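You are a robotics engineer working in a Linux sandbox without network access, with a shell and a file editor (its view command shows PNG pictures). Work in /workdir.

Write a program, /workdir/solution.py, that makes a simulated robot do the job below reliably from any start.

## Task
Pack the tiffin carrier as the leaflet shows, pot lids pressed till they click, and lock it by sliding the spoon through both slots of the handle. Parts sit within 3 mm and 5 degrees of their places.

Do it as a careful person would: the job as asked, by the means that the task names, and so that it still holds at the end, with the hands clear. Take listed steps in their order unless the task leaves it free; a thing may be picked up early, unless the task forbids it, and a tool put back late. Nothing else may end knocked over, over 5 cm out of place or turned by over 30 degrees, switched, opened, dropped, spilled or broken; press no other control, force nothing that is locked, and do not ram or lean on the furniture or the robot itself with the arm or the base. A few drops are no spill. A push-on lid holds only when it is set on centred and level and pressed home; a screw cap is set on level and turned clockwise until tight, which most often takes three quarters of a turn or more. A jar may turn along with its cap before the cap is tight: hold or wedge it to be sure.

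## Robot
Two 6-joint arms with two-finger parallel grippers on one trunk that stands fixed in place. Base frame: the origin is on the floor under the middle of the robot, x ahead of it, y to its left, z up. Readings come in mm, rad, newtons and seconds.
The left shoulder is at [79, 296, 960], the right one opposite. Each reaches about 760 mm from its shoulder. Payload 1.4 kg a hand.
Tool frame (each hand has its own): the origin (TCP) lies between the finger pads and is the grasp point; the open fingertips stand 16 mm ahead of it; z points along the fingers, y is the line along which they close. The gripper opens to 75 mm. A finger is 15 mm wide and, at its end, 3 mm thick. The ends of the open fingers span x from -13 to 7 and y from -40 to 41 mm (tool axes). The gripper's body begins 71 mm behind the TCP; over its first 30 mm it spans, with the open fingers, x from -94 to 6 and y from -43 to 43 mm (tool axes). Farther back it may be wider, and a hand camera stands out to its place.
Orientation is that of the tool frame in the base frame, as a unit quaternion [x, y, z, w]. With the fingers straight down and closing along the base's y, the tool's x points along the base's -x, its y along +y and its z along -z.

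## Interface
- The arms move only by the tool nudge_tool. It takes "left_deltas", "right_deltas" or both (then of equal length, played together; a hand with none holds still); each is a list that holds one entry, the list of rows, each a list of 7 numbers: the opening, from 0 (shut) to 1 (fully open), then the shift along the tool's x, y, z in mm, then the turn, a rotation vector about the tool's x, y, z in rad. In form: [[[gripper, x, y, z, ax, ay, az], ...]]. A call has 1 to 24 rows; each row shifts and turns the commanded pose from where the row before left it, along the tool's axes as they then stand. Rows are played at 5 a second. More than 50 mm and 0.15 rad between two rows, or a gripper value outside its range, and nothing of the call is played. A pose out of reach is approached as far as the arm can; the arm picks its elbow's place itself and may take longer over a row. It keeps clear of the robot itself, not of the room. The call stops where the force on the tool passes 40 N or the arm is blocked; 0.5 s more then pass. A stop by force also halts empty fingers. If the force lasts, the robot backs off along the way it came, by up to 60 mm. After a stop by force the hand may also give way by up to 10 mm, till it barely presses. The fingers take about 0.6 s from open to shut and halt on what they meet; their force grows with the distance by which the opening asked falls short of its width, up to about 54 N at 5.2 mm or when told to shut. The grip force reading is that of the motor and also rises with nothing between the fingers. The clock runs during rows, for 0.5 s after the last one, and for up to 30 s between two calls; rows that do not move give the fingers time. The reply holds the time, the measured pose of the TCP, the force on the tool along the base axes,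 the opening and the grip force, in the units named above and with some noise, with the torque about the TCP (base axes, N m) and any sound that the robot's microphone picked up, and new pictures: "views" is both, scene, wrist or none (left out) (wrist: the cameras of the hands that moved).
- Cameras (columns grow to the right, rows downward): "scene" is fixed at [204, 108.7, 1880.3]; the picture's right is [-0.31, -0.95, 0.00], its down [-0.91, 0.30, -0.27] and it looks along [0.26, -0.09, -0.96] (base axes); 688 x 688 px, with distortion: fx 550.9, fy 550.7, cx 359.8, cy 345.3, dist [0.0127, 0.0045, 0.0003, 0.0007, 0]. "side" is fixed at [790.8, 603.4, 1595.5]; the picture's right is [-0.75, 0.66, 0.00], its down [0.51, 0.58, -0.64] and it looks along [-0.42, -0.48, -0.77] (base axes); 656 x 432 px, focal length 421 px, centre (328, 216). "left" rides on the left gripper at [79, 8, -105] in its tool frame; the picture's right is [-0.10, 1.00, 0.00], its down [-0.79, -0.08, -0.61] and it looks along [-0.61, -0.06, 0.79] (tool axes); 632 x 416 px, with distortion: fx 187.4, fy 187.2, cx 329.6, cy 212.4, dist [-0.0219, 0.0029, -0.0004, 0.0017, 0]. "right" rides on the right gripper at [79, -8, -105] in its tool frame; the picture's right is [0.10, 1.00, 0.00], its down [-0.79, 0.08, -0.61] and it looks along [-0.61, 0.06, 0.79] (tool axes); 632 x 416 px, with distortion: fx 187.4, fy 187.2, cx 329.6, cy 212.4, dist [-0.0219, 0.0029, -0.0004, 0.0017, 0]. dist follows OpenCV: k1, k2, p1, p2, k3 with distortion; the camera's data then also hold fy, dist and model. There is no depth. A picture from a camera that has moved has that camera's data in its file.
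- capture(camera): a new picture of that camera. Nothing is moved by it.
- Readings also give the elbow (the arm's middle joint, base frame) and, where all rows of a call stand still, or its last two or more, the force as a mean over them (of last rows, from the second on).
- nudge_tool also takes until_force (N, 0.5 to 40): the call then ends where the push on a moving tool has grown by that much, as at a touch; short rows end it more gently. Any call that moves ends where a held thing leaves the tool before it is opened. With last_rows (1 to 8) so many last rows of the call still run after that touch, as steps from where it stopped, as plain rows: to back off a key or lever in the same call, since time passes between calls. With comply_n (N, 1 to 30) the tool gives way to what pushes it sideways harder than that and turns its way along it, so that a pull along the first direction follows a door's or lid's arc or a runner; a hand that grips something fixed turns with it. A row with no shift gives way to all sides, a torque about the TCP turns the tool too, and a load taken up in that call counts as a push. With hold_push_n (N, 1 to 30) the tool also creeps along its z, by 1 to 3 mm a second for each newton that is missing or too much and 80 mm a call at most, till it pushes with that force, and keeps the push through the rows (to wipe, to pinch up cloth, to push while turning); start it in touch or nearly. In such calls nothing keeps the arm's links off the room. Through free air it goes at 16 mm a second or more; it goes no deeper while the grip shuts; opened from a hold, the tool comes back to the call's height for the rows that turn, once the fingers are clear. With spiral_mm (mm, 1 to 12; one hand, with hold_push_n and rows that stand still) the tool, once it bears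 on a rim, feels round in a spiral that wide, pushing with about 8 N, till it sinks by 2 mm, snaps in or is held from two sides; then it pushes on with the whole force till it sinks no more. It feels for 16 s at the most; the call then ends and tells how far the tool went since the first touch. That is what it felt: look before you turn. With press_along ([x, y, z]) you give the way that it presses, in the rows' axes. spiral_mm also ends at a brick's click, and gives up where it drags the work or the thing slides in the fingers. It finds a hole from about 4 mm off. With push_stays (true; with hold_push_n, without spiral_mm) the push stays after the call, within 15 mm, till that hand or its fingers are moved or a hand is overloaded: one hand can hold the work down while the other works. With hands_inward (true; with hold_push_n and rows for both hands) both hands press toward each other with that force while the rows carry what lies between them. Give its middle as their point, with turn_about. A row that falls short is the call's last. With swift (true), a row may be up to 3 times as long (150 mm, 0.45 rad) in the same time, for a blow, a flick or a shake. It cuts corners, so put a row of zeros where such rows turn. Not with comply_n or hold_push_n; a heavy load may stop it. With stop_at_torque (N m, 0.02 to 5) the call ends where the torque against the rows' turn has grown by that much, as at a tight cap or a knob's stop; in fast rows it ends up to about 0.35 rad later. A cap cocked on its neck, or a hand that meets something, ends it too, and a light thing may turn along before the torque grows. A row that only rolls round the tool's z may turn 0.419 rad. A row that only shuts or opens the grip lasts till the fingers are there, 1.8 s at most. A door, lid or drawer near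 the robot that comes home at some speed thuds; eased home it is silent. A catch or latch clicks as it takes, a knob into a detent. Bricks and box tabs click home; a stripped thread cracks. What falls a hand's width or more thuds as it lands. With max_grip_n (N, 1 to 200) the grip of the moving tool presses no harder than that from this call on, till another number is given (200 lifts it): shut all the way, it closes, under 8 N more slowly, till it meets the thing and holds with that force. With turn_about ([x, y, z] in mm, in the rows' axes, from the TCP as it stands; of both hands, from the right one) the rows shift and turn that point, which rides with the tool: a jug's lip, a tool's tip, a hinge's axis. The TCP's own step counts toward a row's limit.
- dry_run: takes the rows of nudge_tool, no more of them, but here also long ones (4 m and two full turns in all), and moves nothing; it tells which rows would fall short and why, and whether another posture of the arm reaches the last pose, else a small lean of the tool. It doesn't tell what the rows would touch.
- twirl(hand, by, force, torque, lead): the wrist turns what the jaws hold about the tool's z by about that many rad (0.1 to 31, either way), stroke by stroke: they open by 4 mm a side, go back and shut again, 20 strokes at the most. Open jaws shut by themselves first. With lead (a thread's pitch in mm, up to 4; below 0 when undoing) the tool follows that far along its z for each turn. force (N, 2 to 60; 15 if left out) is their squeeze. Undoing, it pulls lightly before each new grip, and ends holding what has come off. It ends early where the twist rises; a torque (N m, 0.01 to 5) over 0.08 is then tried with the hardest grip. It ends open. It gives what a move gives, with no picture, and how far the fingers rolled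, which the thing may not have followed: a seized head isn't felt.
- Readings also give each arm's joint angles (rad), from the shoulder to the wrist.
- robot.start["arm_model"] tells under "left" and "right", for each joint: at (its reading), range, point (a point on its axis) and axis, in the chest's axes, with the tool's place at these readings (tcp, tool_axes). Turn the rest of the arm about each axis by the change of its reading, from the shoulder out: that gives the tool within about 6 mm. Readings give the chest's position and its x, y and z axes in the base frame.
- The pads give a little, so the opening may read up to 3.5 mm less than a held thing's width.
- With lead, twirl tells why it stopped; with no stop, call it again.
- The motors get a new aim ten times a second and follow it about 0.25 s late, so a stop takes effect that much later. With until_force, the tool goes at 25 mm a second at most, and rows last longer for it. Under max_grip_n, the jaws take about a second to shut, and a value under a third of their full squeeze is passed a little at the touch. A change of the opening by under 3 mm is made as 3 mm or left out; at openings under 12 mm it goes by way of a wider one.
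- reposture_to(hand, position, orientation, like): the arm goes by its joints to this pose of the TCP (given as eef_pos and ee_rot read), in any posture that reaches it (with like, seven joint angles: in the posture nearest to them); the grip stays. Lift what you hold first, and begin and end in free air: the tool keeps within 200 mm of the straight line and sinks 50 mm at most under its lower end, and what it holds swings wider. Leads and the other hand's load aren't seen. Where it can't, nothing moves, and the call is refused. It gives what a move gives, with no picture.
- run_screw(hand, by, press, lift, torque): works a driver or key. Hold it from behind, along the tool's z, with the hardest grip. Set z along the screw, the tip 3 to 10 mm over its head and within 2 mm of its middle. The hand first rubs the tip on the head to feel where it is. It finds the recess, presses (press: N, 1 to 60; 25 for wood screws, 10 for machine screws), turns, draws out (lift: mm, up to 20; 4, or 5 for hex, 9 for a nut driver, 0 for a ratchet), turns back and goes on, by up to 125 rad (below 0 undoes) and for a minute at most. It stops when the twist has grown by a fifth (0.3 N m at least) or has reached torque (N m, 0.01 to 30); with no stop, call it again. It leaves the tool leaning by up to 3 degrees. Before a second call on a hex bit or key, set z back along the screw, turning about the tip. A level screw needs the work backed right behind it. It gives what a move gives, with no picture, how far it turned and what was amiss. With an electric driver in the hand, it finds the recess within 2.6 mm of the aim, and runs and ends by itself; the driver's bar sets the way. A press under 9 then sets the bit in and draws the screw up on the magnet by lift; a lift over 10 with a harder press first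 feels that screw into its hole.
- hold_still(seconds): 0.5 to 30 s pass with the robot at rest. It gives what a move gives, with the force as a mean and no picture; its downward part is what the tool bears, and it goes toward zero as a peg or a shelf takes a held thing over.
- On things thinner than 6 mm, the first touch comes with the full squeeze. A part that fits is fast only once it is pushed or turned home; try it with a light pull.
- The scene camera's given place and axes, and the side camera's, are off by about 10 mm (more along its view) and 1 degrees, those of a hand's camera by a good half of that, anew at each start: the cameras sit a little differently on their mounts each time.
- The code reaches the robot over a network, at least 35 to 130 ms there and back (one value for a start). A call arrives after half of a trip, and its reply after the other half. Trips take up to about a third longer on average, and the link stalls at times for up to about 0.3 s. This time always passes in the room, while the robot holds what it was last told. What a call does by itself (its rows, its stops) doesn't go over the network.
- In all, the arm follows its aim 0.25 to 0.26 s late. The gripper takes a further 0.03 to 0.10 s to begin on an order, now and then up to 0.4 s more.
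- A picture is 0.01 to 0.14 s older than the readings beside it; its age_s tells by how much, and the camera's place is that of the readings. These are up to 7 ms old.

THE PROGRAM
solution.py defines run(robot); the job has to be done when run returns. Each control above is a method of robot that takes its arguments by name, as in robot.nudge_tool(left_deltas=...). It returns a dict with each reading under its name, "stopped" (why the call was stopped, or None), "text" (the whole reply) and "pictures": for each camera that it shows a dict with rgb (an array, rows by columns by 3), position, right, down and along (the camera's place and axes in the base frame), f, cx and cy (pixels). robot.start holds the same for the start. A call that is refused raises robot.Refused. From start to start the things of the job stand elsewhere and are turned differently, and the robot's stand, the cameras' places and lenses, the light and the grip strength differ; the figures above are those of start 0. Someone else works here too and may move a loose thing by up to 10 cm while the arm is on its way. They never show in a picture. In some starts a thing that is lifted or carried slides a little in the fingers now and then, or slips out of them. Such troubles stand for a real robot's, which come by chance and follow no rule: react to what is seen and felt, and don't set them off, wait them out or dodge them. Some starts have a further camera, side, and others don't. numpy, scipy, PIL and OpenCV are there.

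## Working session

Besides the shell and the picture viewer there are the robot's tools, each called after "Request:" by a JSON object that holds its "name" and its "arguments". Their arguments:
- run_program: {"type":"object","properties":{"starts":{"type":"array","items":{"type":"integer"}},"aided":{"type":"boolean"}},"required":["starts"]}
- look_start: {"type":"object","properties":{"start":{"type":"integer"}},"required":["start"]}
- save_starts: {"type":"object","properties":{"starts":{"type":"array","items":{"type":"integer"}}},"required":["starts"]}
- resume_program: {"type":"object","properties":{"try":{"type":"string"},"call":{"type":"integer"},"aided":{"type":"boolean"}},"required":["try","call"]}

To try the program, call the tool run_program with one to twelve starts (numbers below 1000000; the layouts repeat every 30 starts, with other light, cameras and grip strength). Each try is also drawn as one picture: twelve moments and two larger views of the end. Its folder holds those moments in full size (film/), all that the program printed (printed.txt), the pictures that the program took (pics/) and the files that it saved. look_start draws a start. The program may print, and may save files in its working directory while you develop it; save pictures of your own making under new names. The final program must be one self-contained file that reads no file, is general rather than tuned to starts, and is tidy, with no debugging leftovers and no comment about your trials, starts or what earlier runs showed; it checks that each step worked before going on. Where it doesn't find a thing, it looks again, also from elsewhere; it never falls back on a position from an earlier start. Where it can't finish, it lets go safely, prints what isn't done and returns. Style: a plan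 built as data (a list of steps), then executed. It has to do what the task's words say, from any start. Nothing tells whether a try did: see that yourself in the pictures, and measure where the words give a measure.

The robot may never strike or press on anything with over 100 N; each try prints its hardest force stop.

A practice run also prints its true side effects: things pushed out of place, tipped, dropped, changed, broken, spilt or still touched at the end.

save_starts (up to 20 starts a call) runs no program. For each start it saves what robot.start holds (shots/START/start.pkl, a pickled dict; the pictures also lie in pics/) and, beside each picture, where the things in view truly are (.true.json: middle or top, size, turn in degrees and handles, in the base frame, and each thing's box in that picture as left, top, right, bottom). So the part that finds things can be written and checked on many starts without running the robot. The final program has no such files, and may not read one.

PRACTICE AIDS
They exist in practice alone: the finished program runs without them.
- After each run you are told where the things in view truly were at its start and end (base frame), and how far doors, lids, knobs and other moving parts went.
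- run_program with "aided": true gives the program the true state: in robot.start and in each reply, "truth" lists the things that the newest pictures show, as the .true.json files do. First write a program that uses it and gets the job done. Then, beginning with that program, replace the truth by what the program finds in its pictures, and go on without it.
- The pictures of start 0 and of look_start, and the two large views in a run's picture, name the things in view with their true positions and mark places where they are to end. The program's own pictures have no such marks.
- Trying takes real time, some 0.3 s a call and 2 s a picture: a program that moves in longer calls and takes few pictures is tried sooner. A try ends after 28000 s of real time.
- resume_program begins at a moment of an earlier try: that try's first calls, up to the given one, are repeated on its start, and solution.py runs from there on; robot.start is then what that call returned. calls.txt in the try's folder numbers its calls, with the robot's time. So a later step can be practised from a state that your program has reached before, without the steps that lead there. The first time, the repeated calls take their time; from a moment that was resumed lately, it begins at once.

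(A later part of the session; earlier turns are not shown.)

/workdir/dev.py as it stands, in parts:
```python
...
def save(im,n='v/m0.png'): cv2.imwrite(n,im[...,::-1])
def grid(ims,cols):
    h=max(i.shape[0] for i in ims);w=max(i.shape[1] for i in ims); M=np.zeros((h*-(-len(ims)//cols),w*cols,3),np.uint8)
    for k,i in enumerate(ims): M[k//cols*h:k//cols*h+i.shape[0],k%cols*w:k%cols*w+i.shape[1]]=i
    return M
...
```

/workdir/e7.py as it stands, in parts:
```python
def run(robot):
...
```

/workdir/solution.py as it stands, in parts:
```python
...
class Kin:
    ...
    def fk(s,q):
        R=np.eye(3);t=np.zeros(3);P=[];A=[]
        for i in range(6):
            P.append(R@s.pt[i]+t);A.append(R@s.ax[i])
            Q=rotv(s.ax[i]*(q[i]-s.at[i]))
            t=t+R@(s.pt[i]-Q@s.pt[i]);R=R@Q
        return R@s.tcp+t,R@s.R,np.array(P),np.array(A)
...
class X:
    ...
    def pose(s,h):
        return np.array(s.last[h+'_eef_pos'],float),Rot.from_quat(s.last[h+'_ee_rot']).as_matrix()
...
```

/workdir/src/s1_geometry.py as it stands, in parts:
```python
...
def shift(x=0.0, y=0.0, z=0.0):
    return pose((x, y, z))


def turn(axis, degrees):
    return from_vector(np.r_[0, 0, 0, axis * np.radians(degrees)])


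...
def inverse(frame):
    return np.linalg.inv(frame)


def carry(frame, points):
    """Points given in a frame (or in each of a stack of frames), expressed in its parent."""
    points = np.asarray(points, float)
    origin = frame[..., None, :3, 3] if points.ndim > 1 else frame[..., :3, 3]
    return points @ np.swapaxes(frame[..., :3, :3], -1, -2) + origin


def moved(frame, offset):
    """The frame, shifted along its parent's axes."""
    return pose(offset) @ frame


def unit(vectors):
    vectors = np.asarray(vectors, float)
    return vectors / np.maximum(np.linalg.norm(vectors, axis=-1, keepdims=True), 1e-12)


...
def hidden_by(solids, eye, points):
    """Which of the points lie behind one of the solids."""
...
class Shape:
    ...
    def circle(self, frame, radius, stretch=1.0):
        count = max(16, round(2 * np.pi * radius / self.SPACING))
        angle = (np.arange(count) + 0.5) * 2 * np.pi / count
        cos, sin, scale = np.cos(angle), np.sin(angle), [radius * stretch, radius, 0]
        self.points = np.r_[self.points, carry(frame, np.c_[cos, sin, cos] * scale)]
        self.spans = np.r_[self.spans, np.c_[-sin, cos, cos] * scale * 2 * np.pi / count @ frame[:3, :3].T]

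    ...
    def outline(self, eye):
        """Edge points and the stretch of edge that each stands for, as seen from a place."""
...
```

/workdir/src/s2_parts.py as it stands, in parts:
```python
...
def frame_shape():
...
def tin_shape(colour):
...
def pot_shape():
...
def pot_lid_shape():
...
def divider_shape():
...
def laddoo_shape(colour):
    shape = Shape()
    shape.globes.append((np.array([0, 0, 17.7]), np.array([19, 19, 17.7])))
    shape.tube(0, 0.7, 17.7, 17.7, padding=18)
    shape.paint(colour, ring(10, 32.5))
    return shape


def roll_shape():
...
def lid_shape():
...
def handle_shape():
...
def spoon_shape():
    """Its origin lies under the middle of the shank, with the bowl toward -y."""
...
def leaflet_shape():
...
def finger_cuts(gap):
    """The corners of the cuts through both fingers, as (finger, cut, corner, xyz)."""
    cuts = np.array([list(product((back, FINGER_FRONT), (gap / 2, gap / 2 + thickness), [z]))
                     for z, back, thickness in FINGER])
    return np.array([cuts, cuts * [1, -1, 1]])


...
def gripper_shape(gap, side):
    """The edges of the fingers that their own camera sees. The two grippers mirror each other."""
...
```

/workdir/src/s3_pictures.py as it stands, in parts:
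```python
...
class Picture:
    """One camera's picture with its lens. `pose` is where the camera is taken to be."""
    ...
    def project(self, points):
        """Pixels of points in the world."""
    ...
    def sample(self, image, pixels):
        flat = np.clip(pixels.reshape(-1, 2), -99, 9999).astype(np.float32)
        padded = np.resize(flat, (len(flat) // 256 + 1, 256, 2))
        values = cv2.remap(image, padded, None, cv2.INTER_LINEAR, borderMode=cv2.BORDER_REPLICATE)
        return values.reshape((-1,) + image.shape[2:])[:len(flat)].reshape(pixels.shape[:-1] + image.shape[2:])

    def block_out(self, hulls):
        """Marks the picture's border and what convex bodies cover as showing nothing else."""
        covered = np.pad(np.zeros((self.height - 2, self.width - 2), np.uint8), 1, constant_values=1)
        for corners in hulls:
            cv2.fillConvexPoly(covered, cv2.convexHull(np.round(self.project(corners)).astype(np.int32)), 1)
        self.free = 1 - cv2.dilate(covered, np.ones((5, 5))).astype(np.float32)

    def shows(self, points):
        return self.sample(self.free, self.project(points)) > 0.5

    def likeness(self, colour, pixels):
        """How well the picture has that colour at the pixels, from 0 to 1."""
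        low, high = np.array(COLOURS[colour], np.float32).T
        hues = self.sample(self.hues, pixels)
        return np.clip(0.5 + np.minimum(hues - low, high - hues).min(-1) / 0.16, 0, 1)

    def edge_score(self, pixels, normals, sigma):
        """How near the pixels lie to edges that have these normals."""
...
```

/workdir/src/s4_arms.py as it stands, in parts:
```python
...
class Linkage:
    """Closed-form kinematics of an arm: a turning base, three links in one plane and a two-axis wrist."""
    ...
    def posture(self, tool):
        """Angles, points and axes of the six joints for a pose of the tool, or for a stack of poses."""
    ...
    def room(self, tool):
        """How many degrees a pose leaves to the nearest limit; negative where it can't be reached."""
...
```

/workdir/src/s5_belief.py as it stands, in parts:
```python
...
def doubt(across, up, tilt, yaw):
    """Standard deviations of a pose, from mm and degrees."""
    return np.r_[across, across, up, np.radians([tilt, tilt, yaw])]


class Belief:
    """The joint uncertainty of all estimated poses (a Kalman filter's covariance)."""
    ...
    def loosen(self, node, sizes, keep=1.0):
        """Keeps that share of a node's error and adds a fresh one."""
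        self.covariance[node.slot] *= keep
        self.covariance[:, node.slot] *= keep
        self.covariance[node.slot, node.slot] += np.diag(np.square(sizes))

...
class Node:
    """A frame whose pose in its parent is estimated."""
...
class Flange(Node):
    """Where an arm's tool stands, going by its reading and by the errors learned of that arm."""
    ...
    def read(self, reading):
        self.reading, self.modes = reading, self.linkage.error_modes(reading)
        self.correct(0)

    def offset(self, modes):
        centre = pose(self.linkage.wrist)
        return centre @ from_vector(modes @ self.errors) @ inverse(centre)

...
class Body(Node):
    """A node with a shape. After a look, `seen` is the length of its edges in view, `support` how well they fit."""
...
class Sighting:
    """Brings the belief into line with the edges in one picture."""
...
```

View /workdir/v/leaflet.png

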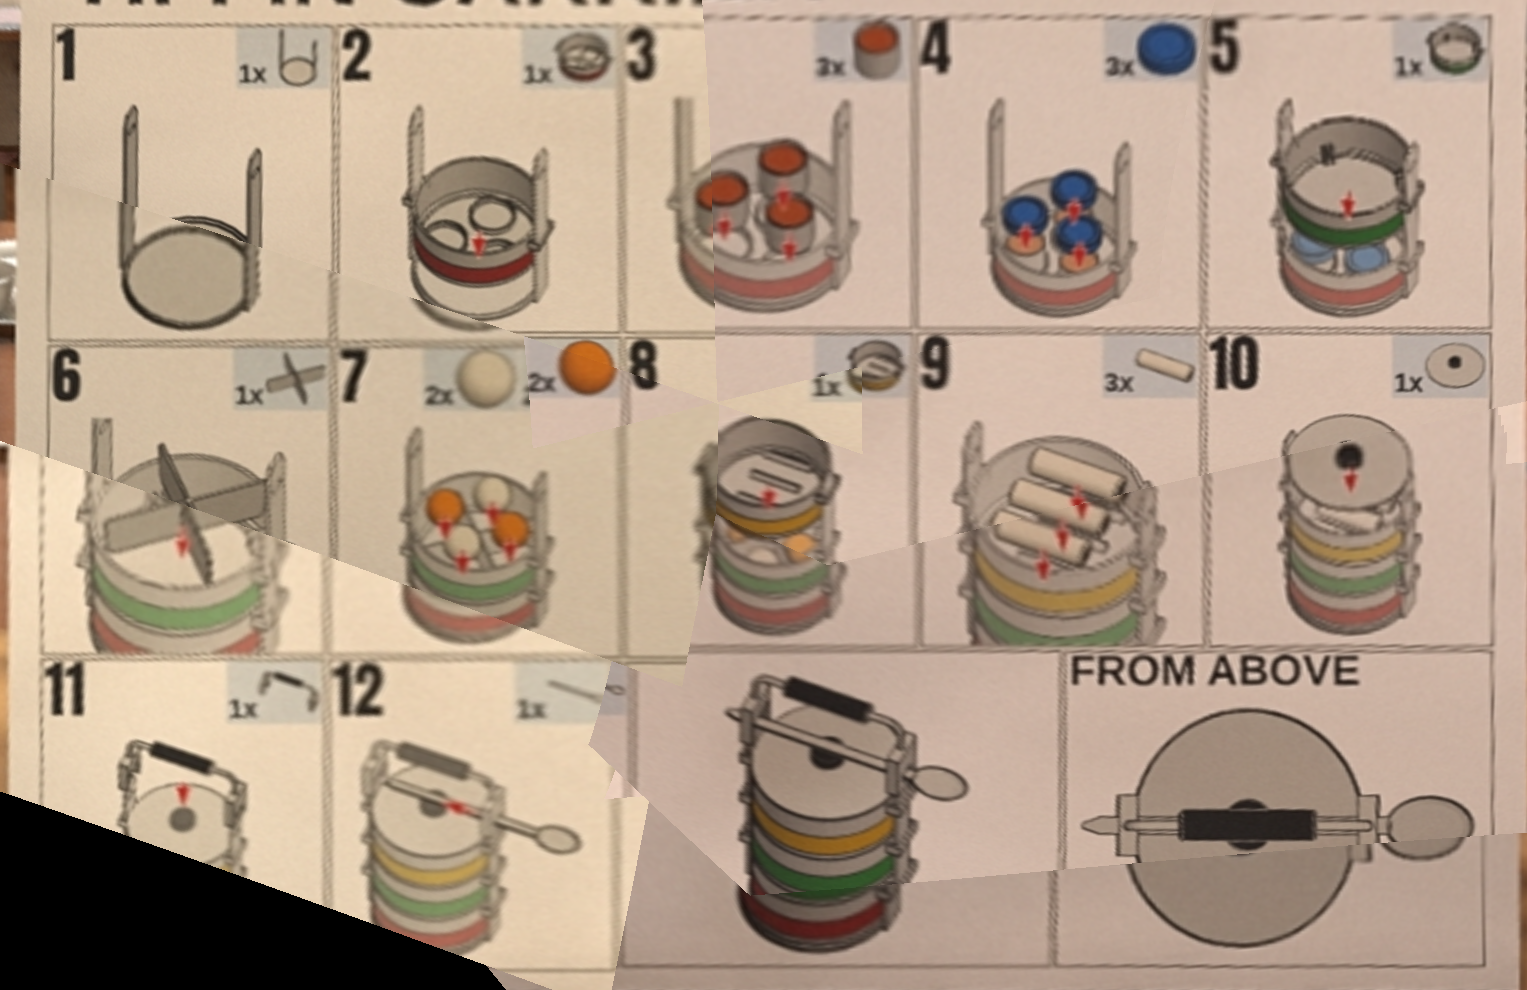

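View /workdir/start0/pics/000_scene.png

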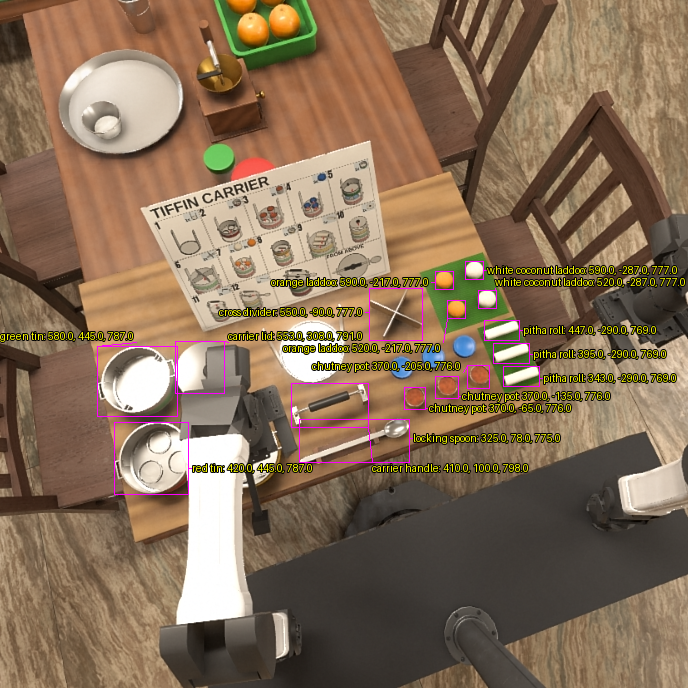

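```bash
cd /workdir && cat > build.sh <<'EOF'
#!/bin/bash
# core.py = the final program; with an argument, solution.py = core + dev hooks
cd /workdir
cat src/s[0-9]*.py | python3 -c "import sys; print(sys.stdin.read().rstrip())" > core.py
if [ "$1" = final ]; then cp core.py solution.py; elif [ -n "$1" ]; then cat core.py "$@" > solution.py; fi
EOF
chmod +x build.sh && ./build.sh && cat > t.py <<'EOF'
from core import *
import pickle, kin
np.set_printoptions(precision=2,suppress=True,linewidth=170)
s=pickle.load(open('shots/0/start.pkl','rb'))
print(s.keys())
for h in 'left','right':
    m=s['arm_model'][h]; L=Linkage(m,np.array(s['chest position'])); K=kin.Kin(m,np.array(s['chest position']))
    print(h,L.base,L.lengths,L.wrist,np.degrees(L.limits).T)
    g=np.random.default_rng(0); bad=0
    for i in range(8):
        q=K.at+g.normal(size=6)*0.35
        p,R,P,A=K.fk(q); T=pose(p,R); a,pts,ax=L.posture(T)
        a0=L.posture(pose(K.tcp,K.R))[0]
        print(np.degrees(a-a0),np.degrees(q-K.at),L.room(T),np.degrees(np.minimum(q-K.rng[:,0],K.rng[:,1]-q)).min())
EOF
python3 t.py
```

```text
dict_keys(['stopped', 'text', 'time_s', 'left_eef_pos', 'left_ee_rot', 'left_wrist_force', 'left_ft_torque', 'left_finger_gap', 'left_finger_force', 'left_joint angles', 'left_elbow', 'right_eef_pos', 'right_ee_rot', 'right_wrist_force', 'right_ft_torque', 'right_finger_gap', 'right_finger_force', 'right_joint angles', 'right_elbow', 'chest position', 'chest axes', 'pictures', 'arm_model'])
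left [ 59.9 299.9 960.1] [ 20.01 263.96 252.29  74.03] [ -43.95    0.02 -166.29] [[-173.   -178.02  -11.75  -74.24  -88.   -118.  ]
 [ 148.     27.98  161.25  101.76   88.    118.  ]]
[ -2.52  -2.65  12.84   2.11 -10.74  -7.25] [  2.52  -2.65  12.84   2.1  -10.74   7.25] 3.9225204137711702 3.926190941802808
[-26.15  18.99 -14.11 -25.38 -12.5   -0.83] [ 26.15  18.99 -14.11 -25.38 -12.5    0.83] 31.411855756966478 31.405966194617996
[ 46.63  -4.39 -24.98 -14.69 -10.91   6.34] [-46.63  -4.39 -24.98 -14.68 -10.91  -6.34] 20.721400877295526 20.714347950857736
[ -8.25  20.91  -2.59  27.41 -13.34  -7.05] [  8.25  20.91  -2.58  27.4  -13.34   7.05] -21.378714409204235 -21.372598566496837
[-18.12   1.88 -14.9  -18.49  -9.18  -4.41] [ 18.12   1.89 -14.91 -18.48  -9.18   4.42] 24.518907497654514 24.51364871135712
[20.25 -4.19 -3.19 10.85  4.3  -7.13] [-20.25  -4.19  -3.19  10.85   4.3    7.13] -4.81693256566343 -4.816051443816968
[ 13.11  -2.6   15.71  29.96 -25.25 -30.36] [-13.11  -2.6   15.72  29.95 -25.25  30.36] -23.92833837597345 -23.918747729131763
[-26.99  15.67   5.31  -6.3   29.24 -39.31] [26.99 15.67  5.3  -6.3  29.24 39.31] 12.328681027251296 12.325066163988678
right [  59.9 -300.1  960.1] [ 19.98 264.05 252.21  74.05] [ -44.07    0.02 -166.27] [[-147.99 -177.99  -11.77  -74.24  -88.01 -117.99]
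 [ 173.01   28.01  161.23  101.76   87.99  118.01]]
[ 2.52 -2.65 12.84  2.1  10.74  7.25] [  2.52  -2.65  12.84   2.1  -10.74   7.25] 4.607957898131882 4.606291844623098
[ 26.15  18.99 -14.12 -25.37  12.5    0.83] [ 26.15  18.99 -14.11 -25.38 -12.5    0.83] 32.07713446375867 32.08606709743829
[-46.63  -4.39 -25.   -14.67  10.91  -6.34] [-46.63  -4.39 -24.98 -14.68 -10.91  -6.34] 21.384443007365444 21.394448853678025
[ 8.25 20.91 -2.57 27.4  13.34  7.05] [  8.25  20.91  -2.58  27.4  -13.34   7.05] -20.68946867765041 -20.692497663676548
[ 18.12   1.89 -14.92 -18.48   9.18   4.42] [ 18.12   1.89 -14.91 -18.48  -9.18   4.42] 25.18596219617188 25.19374961417741
[-20.25  -4.2   -3.19  10.84  -4.3    7.13] [-20.25  -4.19  -3.19  10.85   4.3    7.13] -4.133808295207729 -4.135950540996678
[-13.11  -2.6   15.73  29.94  25.25  30.36] [-13.11  -2.6   15.72  29.95 -25.25  30.36] -23.23249658721252 -23.238646826311474
[ 26.99  15.67   5.31  -6.3  -29.24  39.31] [26.99 15.67  5.3  -6.3  29.24 39.31] 13.00983881510319 13.005167066808967
```

```bash
cd /workdir && cat > t.py <<'EOF'
import pickle,numpy as np,cv2
from dev import grid,save
L=pickle.load(open('runs/008_start13/log.pkl','rb'))
ims=[]
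for i in 4,5,7,8:
    for k,p in L[i][2]['pictures'].items(): ims.append(np.array(p['rgb'])[...,:3])
a=grid(ims,2); s=np.array(L[3][2]['pictures']['scene']['rgb'])[...,:3]; print(s.shape,a.shape,L[3][2]['pictures'].keys())
M=np.zeros((832,a.shape[1]+s.shape[1],3),np.uint8); M[:a.shape[0],:a.shape[1]]=a; M[:s.shape[0],a.shape[1]:]=s
save(M)
print(L[0][2]['truth'][:3])
for st in 0,1,3,4,5,8,13,16,18,22,25,29:
    L=pickle.load(open(f'runs/008_start{st}/log.pkl','rb')); print(st,{k:(np.array(p['rgb']).shape[:2],round(p['f'])) for k,p in L[0][2]['pictures'].items()})
EOF
python3 t.py
```

```text
(688, 688, 3) (832, 1264, 3) dict_keys(['scene'])
[{'name': 'red tin', 'centre': [470.0, 245.0, 787.0], 'size': [152.0, 132.0, 56.0], 'yaw': -90.0, 'tilt': 0, 'foot_top_z': [759.0, 815.0]}, {'name': 'chutney pot', 'centre': [420.0, -265.0, 776.0], 'size': [40.0, 40.0, 35.0], 'yaw': 0.0, 'tilt': 0, 'foot_top_z': [759.0, 794.0]}, {'name': 'chutney pot', 'centre': [420.0, -335.0, 776.0], 'size': [40.0, 40.0, 35.0], 'yaw': -90.0, 'tilt': 0, 'foot_top_z': [759.0, 794.0]}]
0 {'scene': ((688, 688), 551), 'right': ((416, 632), 187), 'left': ((416, 632), 187), 'side': ((432, 656), 421)}
1 {'scene': ((688, 688), 567), 'right': ((416, 632), 187), 'left': ((416, 632), 187), 'side': ((432, 656), 594)}
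3 {'scene': ((688, 688), 587), 'right': ((416, 632), 187), 'left': ((416, 632), 187), 'side': ((432, 656), 417)}
4 {'scene': ((688, 688), 568), 'right': ((416, 632), 187), 'left': ((416, 632), 187), 'side': ((432, 656), 594)}
5 {'scene': ((688, 688), 568), 'right': ((416, 632), 187), 'left': ((416, 632), 187), 'side': ((432, 656), 594)}
8 {'scene': ((688, 688), 796), 'right': ((416, 632), 187), 'left': ((416, 632), 187), 'side': ((432, 656), 594)}
13 {'scene': ((688, 688), 629), 'right': ((416, 632), 187), 'left': ((416, 632), 187), 'side': ((432, 656), 497)}
16 {'scene': ((688, 688), 852), 'right': ((416, 632), 187), 'left': ((416, 632), 187), 'side': ((432, 656), 406)}
18 {'scene': ((688, 688), 722), 'right': ((416, 632), 187), 'left': ((416, 632), 187), 'side': ((432, 656), 594)}
22 {'scene': ((688, 688), 794), 'right': ((416, 632), 187), 'left': ((416, 632), 187), 'side': ((432, 656), 366)}
25 {'scene': ((688, 688), 610), 'right': ((416, 632), 187), 'left': ((416, 632), 187), 'side': ((432, 656), 503)}
29 {'scene': ((688, 688), 885), 'right': ((416, 632), 187), 'left': ((416, 632), 187), 'side': ((432, 656), 475)}
```

View /workdir/v/m0.png

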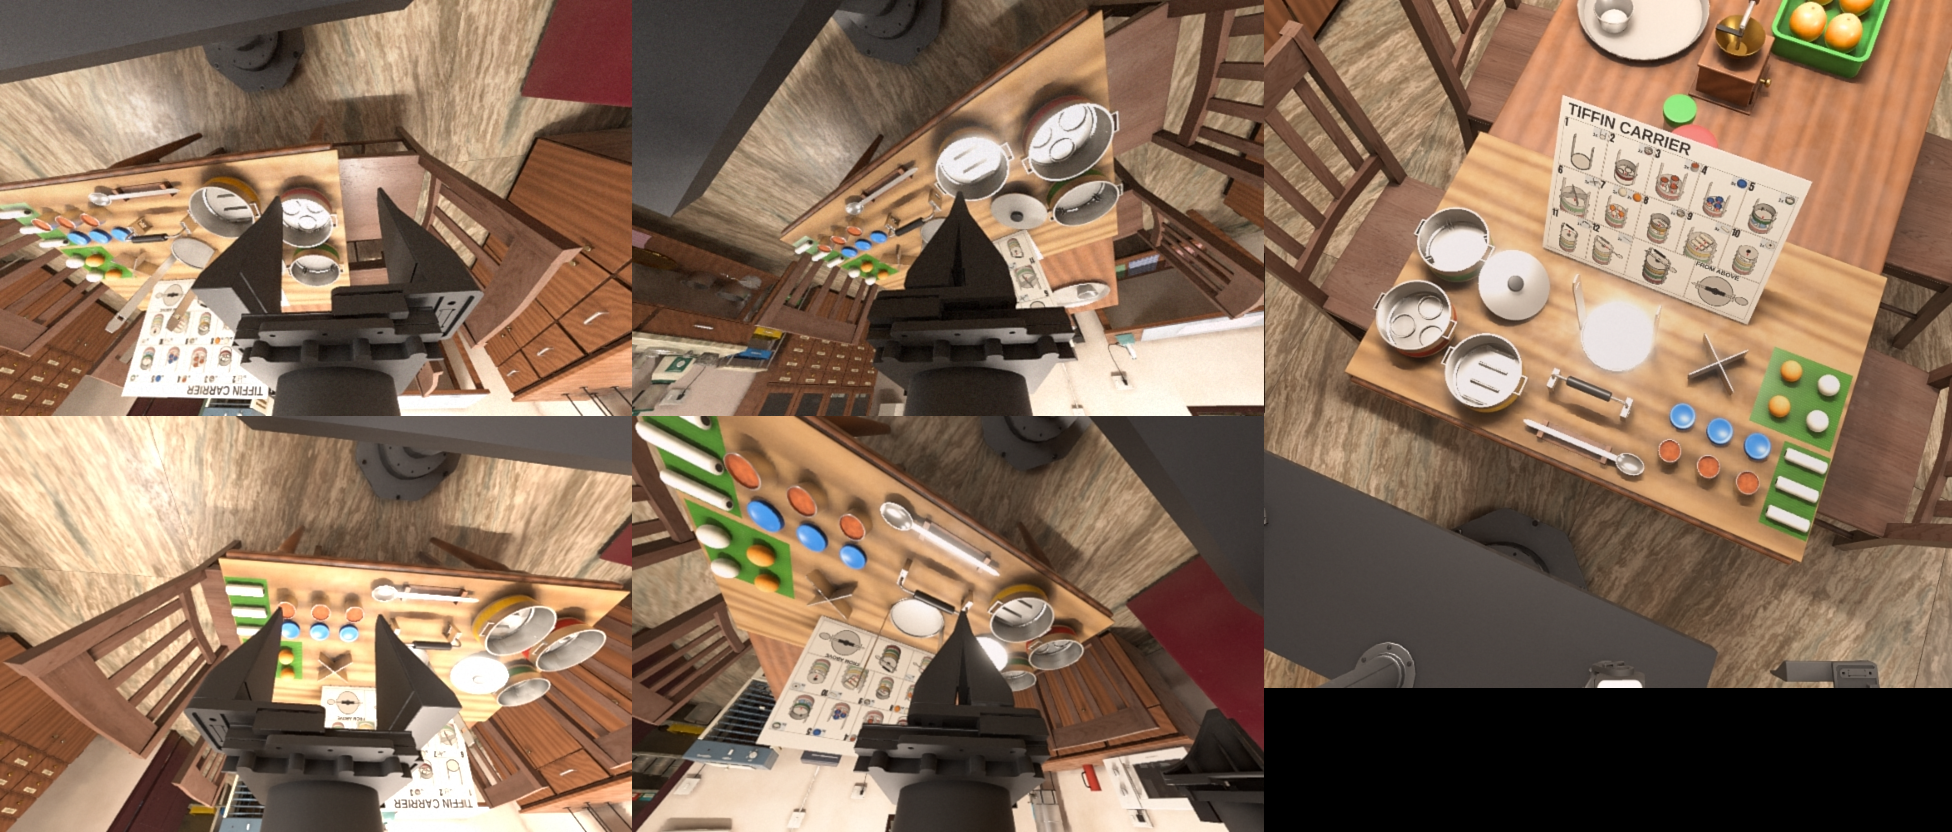

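```bash
cd /workdir && cat > src/s6_search.py <<'EOF'
# ---------------------------------------------------------------- finding things on the table

class Search:
    """Scores a shape at every place and heading on a patch of the table, in several pictures at once."""

    CELL, LEVEL, BORDER = 3.0, 4.0, 75
    TANGENTS = np.r_[[turn(Z, k * 180 / DIRECTIONS)[:3, 0] for k in range(DIRECTIONS)], [Z]]

    def __init__(self, pictures, low, high, height):
        margin = self.BORDER * self.CELL
        xs, ys = (np.arange(low[k] - margin, high[k] + margin, self.CELL) for k in (0, 1))
        self.cells = np.stack(np.meshgrid(xs, ys, [height], indexing="ij"), -1)[:, :, 0].astype(np.float32)
        self.places = self.window(self.cells, (0, 0))
        self.pictures, self.views, self.layers = pictures, {}, {}

    def window(self, image, offset):
        i, j = self.BORDER + np.clip(np.round(np.asarray(offset[:2]) / self.CELL).astype(int), -self.BORDER, self.BORDER)
        return image[i:i + image.shape[0] - 2 * self.BORDER, j:j + image.shape[1] - 2 * self.BORDER]

    def view(self, picture, level):
        """The cells' pixels at a height, their slopes along x, y and z, and where the picture shows them."""
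        if (picture, level) not in self.views:
            pixels, above = (picture.project(self.cells + (level * self.LEVEL + z) * Z).astype(np.float32) for z in (0, 1))
            slopes = np.stack([*np.gradient(pixels, self.CELL, axis=(0, 1)), above - pixels], -1)
            self.views[picture, level] = pixels, slopes, picture.sample(picture.free, pixels)
        return self.views[picture, level]

    def layer(self, level, sought):
        """How clearly a colour, or an edge along one of TANGENTS, shows at a height over each cell."""
        if (level, sought) not in self.layers:
            total = count = 0
            for picture in self.pictures:
                pixels, slopes, shown = self.view(picture, level)
                if sought in COLOURS:
                    value = picture.likeness(sought, pixels)
                else:
                    tangents = sum(slopes[..., k] * float(part) for k, part in enumerate(self.TANGENTS[sought]) if part)
                    value = picture.edge_score(pixels, tangents[..., ::-1] * np.float32([1, -1]), 1.5)
                total, count = total + value * shown, count + shown
            self.layers[level, sought] = total / np.maximum(count, 1)
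        return self.layers[level, sought]

    def scores(self, shape, rests):
        """For each place, the best score among the poses in which the shape may rest, and which pose has it."""
        eye = np.array([1, 2, 3000.0])
        points, spans = shape.outline(eye)
        shown = np.flatnonzero(~hidden_by(shape.solids, eye, points))
        shown = shown[np.linspace(0, len(shown) - 1, min(len(shown), 90)).astype(int)]
        best, which = np.full(self.places.shape[:2], -9.0), np.zeros(self.places.shape[:2], int)
        for k, rest in enumerate(rests):
            ways = np.abs(unit(spans[shown]) @ rest[:3, :3].T @ self.TANGENTS.T)
            marks = [(point, way.argmax(), 1 / len(shown)) for point, way in zip(carry(rest, points[shown]), ways)
                     if way.max() > 0.92]
            marks += [(spot, shape.colour, shape.colour_weight / len(shape.spots)) for spot in carry(rest, shape.spots)]
            score = sum(self.window(self.layer(round(point[2] / self.LEVEL), sought), point) * np.float32(weight)
                        for point, sought, weight in marks)
            which[score > best], best = k, np.maximum(score, best)
        return best, which

    def best(self, shape, rests, taken):
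        """The likeliest pose of a shape outside of the solids that are taken, and its score."""
        if shape not in self.layers:
            self.layers[shape] = self.scores(shape, rests)
        scores, which = self.layers[shape]
        order = np.argsort(-scores, axis=None)[:4000]
        places = self.places.reshape(-1, 3)[order]
        free = np.ones(len(order), bool)
        for centre, radius in taken:
            free &= np.linalg.norm((places - centre)[:, :2], axis=1) > radius + shape.radius
        first = order[free.argmax()]
        return moved(rests[which.flat[first]], places[free.argmax()]), scores.flat[first] * free.any()
EOF
cat > tw.py <<'EOF'
# offline: register survey pictures with the true layout; colour statistics
from core import *
import pickle,sys,time
from dev import grid,save
np.set_printoptions(precision=2,suppress=True,linewidth=170)
def layout(truth):
    T={}
    for t in truth: T.setdefault(t['name'],[]).append(t)
    H=np.array(T['carrier handle'][0]['centre']); H[2]=759
    def at(x,y,z=0,yaw=0): return pose(H+[x,y,z])@turn(Z,yaw)
    out={'frame':(frame_shape(),at(124,-1),4),'red':(tin_shape('red'),at(10,345),1),'green':(tin_shape('green'),at(170,346),2),'yellow':(tin_shape('yellow'),at(-35,185),1),
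     'divider':(divider_shape(),at(140,-190),1),'handle':(handle_shape(),at(0,0),1),'spoon':(spoon_shape(),at(-85,-22,15.7),1),'leaflet':(leaflet_shape(),at(239,-6),4)}
    for k,y in enumerate((-165,-235,-305)): out[f'pot{k}']=(pot_shape(),at(-40,y),1); out[f'cap{k}']=(pot_lid_shape(),at(30,y),1)
    for k,x in enumerate((110,180)): out[f'orange{k}']=(laddoo_shape('orange'),at(x,-317),1); out[f'white{k}']=(laddoo_shape('white'),at(x,-387),1)
    for k,x in enumerate((-67,-15,37)): out[f'roll{k}']=(roll_shape(),at(x,-390),1)
    if 'carrier lid' in T:
        t=T['carrier lid'][0]; c=np.array(t['centre'])
        if t['tilt']<3: out['lid']=(lid_shape(),pose([c[0],c[1],759]),1)
    return out
def draw(pic,S,s=2):
    im=cv2.resize(pic.rgb,None,fx=s,fy=s,interpolation=cv2.INTER_CUBIC)
    for b,(P,D) in S.edges.items():
        for u in (pic.project(carry(b.pose,P))+.5)*s-.5:
            cv2.circle(im,(int(u[0]*16),int(u[1]*16)),10,(0,255,0) if b.support>.3 else (255,0,255),-1,cv2.LINE_AA,4)
    return im
def hulls(hand,gap):
    cuts=finger_cuts(gap)
    return [carry(hand,c) for c in [f[k:k+2].reshape(-1,3) for f in cuts for k in range(len(f)-1)]+[PALM,MOTOR]]
def reading(r,h): return pose(r[h+'_eef_pos'],Rotation.from_quat(r[h+'_ee_rot']).as_matrix())
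def register(st,show=False):
    L=pickle.load(open(f'runs/008_start{st}/log.pkl','rb')); s=L[0][2]
    B=Belief(); table=Node(B,None,shift(z=759),doubt(0,.5,0,0))
    things={n:Body(B,table,inverse(table.pose)@T,doubt(d,.3,.3,1 if d<3 else 3),sh) for n,(sh,T,d) in layout(s['truth']).items()}
    out=[]
    d=L[3][2]['pictures']['scene']; pic=Picture(d); pic.rgb=np.array(d['rgb'])[...,:3]; pic.block_out([])
    cam=Node(B,None,pic.pose,np.r_[10,10,20,np.radians([1,1,1])])
    t=time.time(); S=Sighting(B,pic,cam,list(things.values())); S.run([list(things.values())]); 
    def rec(tag,pic,S):
        solids=[x for b in things.values() for x in b.solids()]; col={}
        for n,b in things.items():
            sp=carry(b.pose,b.shape.spots)
            if len(sp) and b.support>.3:
                sp=sp[pic.shows(sp)&~hidden_by(solids,pic.pose[:3,3],sp)]; col[n]=pic.sample(pic.hues,pic.project(sp))
        out.append((tag,pic,col,{n:(b.seen,b.support) for n,b in things.items()},draw(pic,S) if show else None))
        print(st,tag,'t%.1f'%(time.time()-t),'sup %.2f'%(sum(b.seen*b.support for b in things.values())/sum(b.seen for b in things.values())),[n for n,b in things.items() if b.seen>40 and b.support<.3],end=' | ')
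    rec('scene',pic,S)
    for h,ids in ('left',(4,5)),('right',(7,8)):
        fl=Flange(B,Linkage(s['arm_model'][h],np.array(s['chest position'])),reading(s,h)); R=doubt(.6,.6,.15,.15)
        hand=Node(B,fl,np.eye(4),R); cam=Node(B,hand,inverse(reading(s,h))@Picture(s['pictures'][h]).pose,np.r_[3.3,3.3,8,np.radians([.37]*3)])
        fg=Body(B,hand,np.eye(4),np.zeros(6),None)
        for i in ids:
            r=L[i][2]; fl.read(reading(r,h)); B.loosen(hand,R,0); hand.local=np.eye(4)
            d=r['pictures'][h]; pic=Picture(d); pic.rgb=np.array(d['rgb'])[...,:3]; gap=r[h+'_finger_gap'] or -2
            fg.shape=gripper_shape(gap,1 if h=='left' else -1); t=time.time()
            pic.pose=cam.pose; pic.block_out(hulls(hand.pose,gap))
            S=Sighting(B,pic,cam,list(things.values()),fg); S.run([[fg],list(things.values())]); rec(h[0]+str(i),pic,S); print('fg %.2f'%fg.support,end=' ')
    print()
    return out,things
if __name__=='__main__':
    if len(sys.argv)>1:
        out,_=register(int(sys.argv[1]),True); save(cv2.resize(grid([o[4] for o in out[1:]],2),None,fx=.7,fy=.7,interpolation=cv2.INTER_AREA))
    else:
        R={st:register(st) for st in (0,1,3,4,5,8,13,16,18,22,25,29)}
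        pickle.dump({st:([(o[0],o[1].pose,o[2],o[3]) for o in out],{n:b.pose for n,b in th.items()}) for st,(out,th) in R.items()},open('reg.pkl','wb'))
EOF
export OMP_NUM_THREADS=1; ./build.sh; python3 tw.py 13
```

```text
13 scene t1.0 sup 0.45 ['frame'] | 13 l4 t0.8 sup 0.42 ['orange1'] | fg 0.59 13 l5 t0.6 sup 0.39 ['roll0', 'roll2'] | fg 0.62 13 r7 t0.8 sup 0.41 ['frame', 'orange1'] | fg 0.64 13 r8 t0.7 sup 0.45 [] | fg 0.56 
```

View /workdir/v/m0.png

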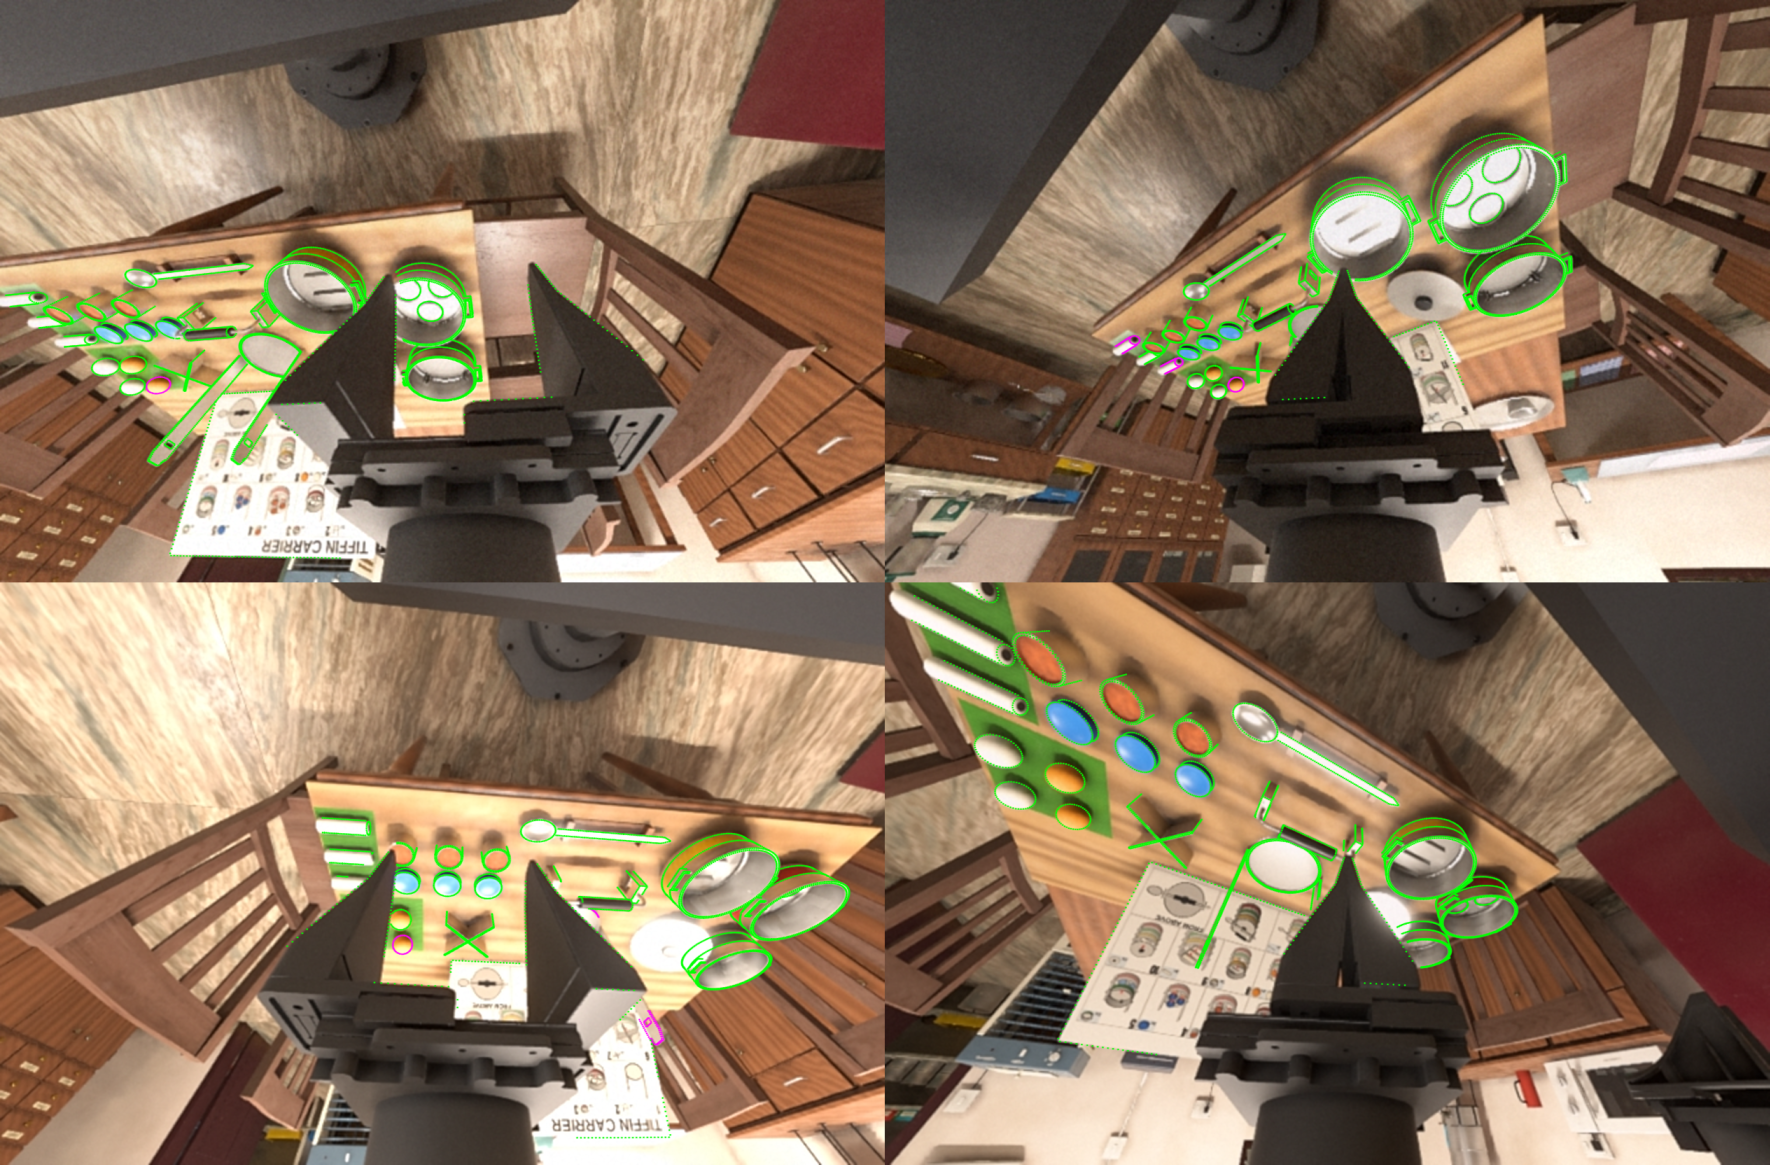

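```bash
cd /workdir && export OMP_NUM_THREADS=1; python3 tw.py | cut -c1-330; cat > t.py <<'EOF'
from core import *
import pickle,re
np.set_printoptions(precision=2,suppress=True,linewidth=170)
R=pickle.load(open('reg.pkl','rb')); C={}; S={}
for st,(out,th) in R.items():
    for tag,_,col,sup in out:
        for n,v in col.items():
            if len(v): C.setdefault((re.sub(r'\d','',n),tag=='scene'),[]).append(v)
        for n,(seen,s) in sup.items():
            if seen>40: S.setdefault((re.sub(r'\d','',n),tag=='scene'),[]).append(s)
for k in sorted(C):
    v=np.concatenate(C[k]); print(k[0][:7].ljust(7),'SW'[not k[1]],*np.percentile(v,[4,50,96],axis=0).T,'sup',np.percentile(S[k],[5,50]))
EOF
python3 t.py
```

```text
0 scene t0.9 sup 0.50 [] | 0 l4 t0.8 sup 0.41 ['divider'] | fg 0.38 0 l5 t0.5 sup 0.42 ['roll0'] | fg 0.24 0 r7 t0.8 sup 0.37 ['red', 'green', 'pot0', 'pot1', 'roll1'] | fg 0.49 0 r8 t0.6 sup 0.40 ['green', 'divider'] | fg 0.60 
1 scene t0.9 sup 0.47 ['frame'] | 1 l4 t0.8 sup 0.34 ['divider', 'pot0', 'pot1', 'pot2', 'orange1', 'roll0', 'roll2'] | fg 0.50 1 l5 t0.5 sup 0.33 ['yellow', 'divider', 'pot0', 'pot1', 'pot2', 'roll0', 'roll2'] | fg 0.52 1 r7 t0.8 sup 0.42 ['frame', 'white0', 'orange1', 'roll1', 'roll2'] | fg 0.61 1 r8 t0.7 sup 0.45 [] | fg 0.53
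3 scene t0.8 sup 0.53 ['frame'] | 3 l4 t0.7 sup 0.34 ['frame', 'yellow', 'divider', 'pot0', 'pot1', 'pot2', 'orange1', 'roll0', 'roll2'] | fg 0.56 3 l5 t0.5 sup 0.35 ['green', 'divider', 'pot0', 'pot1', 'pot2', 'roll0', 'roll2'] | fg 0.58 3 r7 t0.8 sup 0.38 [] | fg 0.55 3 r8 t0.6 sup 0.41 ['green', 'divider'] | fg 0.58 
4 scene t0.9 sup 0.53 [] | 4 l4 t0.8 sup 0.46 [] | fg 0.62 4 l5 t0.6 sup 0.48 ['roll2'] | fg 0.65 4 r7 t0.8 sup 0.41 ['frame', 'roll2'] | fg 0.63 4 r8 t0.7 sup 0.44 [] | fg 0.60 
5 scene t0.9 sup 0.44 ['frame', 'pot1', 'pot2'] | 5 l4 t0.8 sup 0.47 [] | fg 0.62 5 l5 t0.5 sup 0.47 ['roll2'] | fg 0.64 5 r7 t0.8 sup 0.52 [] | fg 0.62 5 r8 t0.6 sup 0.52 [] | fg 0.61 
8 scene t0.9 sup 0.45 [] | 8 l4 t0.7 sup 0.45 ['roll2'] | fg 0.36 8 l5 t0.5 sup 0.46 ['roll0'] | fg 0.25 8 r7 t0.7 sup 0.38 ['frame', 'red'] | fg 0.57 8 r8 t0.6 sup 0.41 ['divider'] | fg 0.59 
13 scene t0.9 sup 0.45 ['frame'] | 13 l4 t0.7 sup 0.42 ['orange1'] | fg 0.59 13 l5 t0.5 sup 0.39 ['roll0', 'roll2'] | fg 0.62 13 r7 t0.8 sup 0.41 ['frame', 'orange1'] | fg 0.64 13 r8 t0.6 sup 0.45 [] | fg 0.56 
16 scene t1.0 sup 0.48 [] | 16 l4 t0.8 sup 0.39 ['divider', 'orange1'] | fg 0.61 16 l5 t0.5 sup 0.39 ['divider', 'roll0'] | fg 0.63 16 r7 t0.8 sup 0.49 [] | fg 0.65 16 r8 t0.7 sup 0.50 [] | fg 0.60 
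18 scene t0.8 sup 0.51 [] | 18 l4 t0.8 sup 0.40 ['red', 'orange1'] | fg 0.59 18 l5 t0.5 sup 0.42 ['roll0', 'roll2'] | fg 0.60 18 r7 t0.8 sup 0.48 [] | fg 0.65 18 r8 t0.6 sup 0.48 [] | fg 0.62 
22 scene t0.9 sup 0.51 [] | 22 l4 t0.8 sup 0.42 ['red'] | fg 0.63 22 l5 t0.6 sup 0.49 ['roll0'] | fg 0.63 22 r7 t0.9 sup 0.41 ['divider'] | fg 0.56 22 r8 t0.6 sup 0.42 [] | fg 0.60 
25 scene t0.9 sup 0.51 [] | 25 l4 t0.8 sup 0.47 [] | fg 0.61 25 l5 t0.5 sup 0.48 [] | fg 0.66 25 r7 t0.7 sup 0.51 [] | fg 0.64 25 r8 t0.6 sup 0.52 [] | fg 0.54 
29 scene t0.9 sup 0.46 ['frame'] | 29 l4 t0.7 sup 0.31 ['frame', 'red', 'green', 'yellow', 'divider', 'handle', 'pot0', 'pot1', 'pot2', 'orange1', 'roll0'] | fg 0.38 29 l5 t0.5 sup 0.31 ['red', 'green', 'yellow', 'divider', 'handle', 'pot0', 'pot1', 'pot2', 'roll0', 'roll2'] | fg 0.40 29 r7 t0.8 sup 0.50 [] | fg 0.55 29 r8 t0.6 
cap     W [-0.68 -0.48 -0.18] [-0.44 -0.33 -0.09] [0.39 0.63 0.78] sup [0.48 0.57]
cap     S [-0.77 -0.56 -0.18] [-0.51 -0.38 -0.16] [0.3  0.44 0.57] sup [0.52 0.59]
frame   W [-0.02  0.04  0.09] [-0.01  0.05  0.12] [0.29 0.46 0.75] sup [0.29 0.35]
frame   S [-0.04  0.    0.05] [-0.02  0.    0.09] [0.17 0.5  0.67] sup [0.17 0.31]
green   W [-0.6  -0.09  0.25] [0.   0.57 0.86] [-0.81 -0.24  0.47] sup [0.29 0.41]
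green   S [-0.35  0.02  0.18] [0.04 0.31 0.79] [-0.81 -0.22  0.33] sup [0.37 0.42]
handle  W [-0.02  0.09  0.15] [-0.02  0.09  0.17] [-0.47 -0.27  0.15] sup [0.31 0.43]
handle  S [-0.03  0.04  0.08] [-0.02  0.03  0.11] [-0.65 -0.22 -0.  ] sup [0.42 0.48]
leaflet W [-0.    0.07  0.12] [0.03 0.09 0.16] [0.34 0.48 0.61] sup [0.39 0.57]
leaflet S [0.01 0.07 0.12] [0.04 0.09 0.16] [0.17 0.3  0.45] sup [0.54 0.64]
lid     W [-0.04  0.04  0.09] [-0.03  0.05  0.1 ] [-0.48 -0.21  0.17] sup [0.43 0.55]
lid     S [-0.04  0.02  0.05] [-0.04  0.    0.08] [-0.61  0.19  0.48] sup [0.59 0.61]
orange  W [-0.01  0.18  0.36] [0.36 0.62 0.83] [0.29 0.58 0.77] sup [0.28 0.44]
orange  S [0.12 0.28 0.42] [0.45 0.71 0.96] [0.32 0.51 0.6 ] sup [0.48 0.55]
pot     W [0.29 0.54 0.62] [0.19 0.39 0.51] [0.37 0.51 0.64] sup [0.23 0.41]
pot     S [0.54 0.59 0.63] [0.37 0.44 0.53] [0.19 0.28 0.4 ] sup [0.29 0.43]
red     W [0.16 0.59 1.25] [0.04 0.26 0.49] [-0.3  -0.03  0.37] sup [0.27 0.39]
red     S [0.08 0.39 0.94] [0.05 0.28 0.51] [-0.63 -0.21  0.28] sup [0.36 0.45]
roll    W [-0.03 -0.    0.04] [-0.01  0.01  0.05] [0.4  0.66 0.81] sup [0.23 0.42]
roll    S [-0.03  0.    0.03] [-0.    0.01  0.05] [0.32 0.54 0.62] sup [0.54 0.6 ]
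spoon   W [-0.02  0.03  0.1 ] [-0.01  0.03  0.12] [0.31 0.51 0.78] sup [0.47 0.58]
spoon   S [-0.03  0.03  0.09] [-0.02  0.03  0.12] [0.01 0.42 0.66] sup [0.55 0.65]
white   W [-0.05  0.02  0.09] [-0.    0.04  0.13] [0.28 0.58 0.78] sup [0.36 0.5 ]
white   S [-0.05 -0.    0.03] [0.   0.03 0.11] [0.32 0.53 0.61] sup [0.66 0.71]
yellow  W [0.11 0.29 0.43] [0.11 1.12 2.79] [-0.19  0.22  0.51] sup [0.28 0.39]
yellow  S [0.07 0.23 0.32] [0.06 0.46 1.28] [-0.44  0.04  0.33] sup [0.41 0.47]
```

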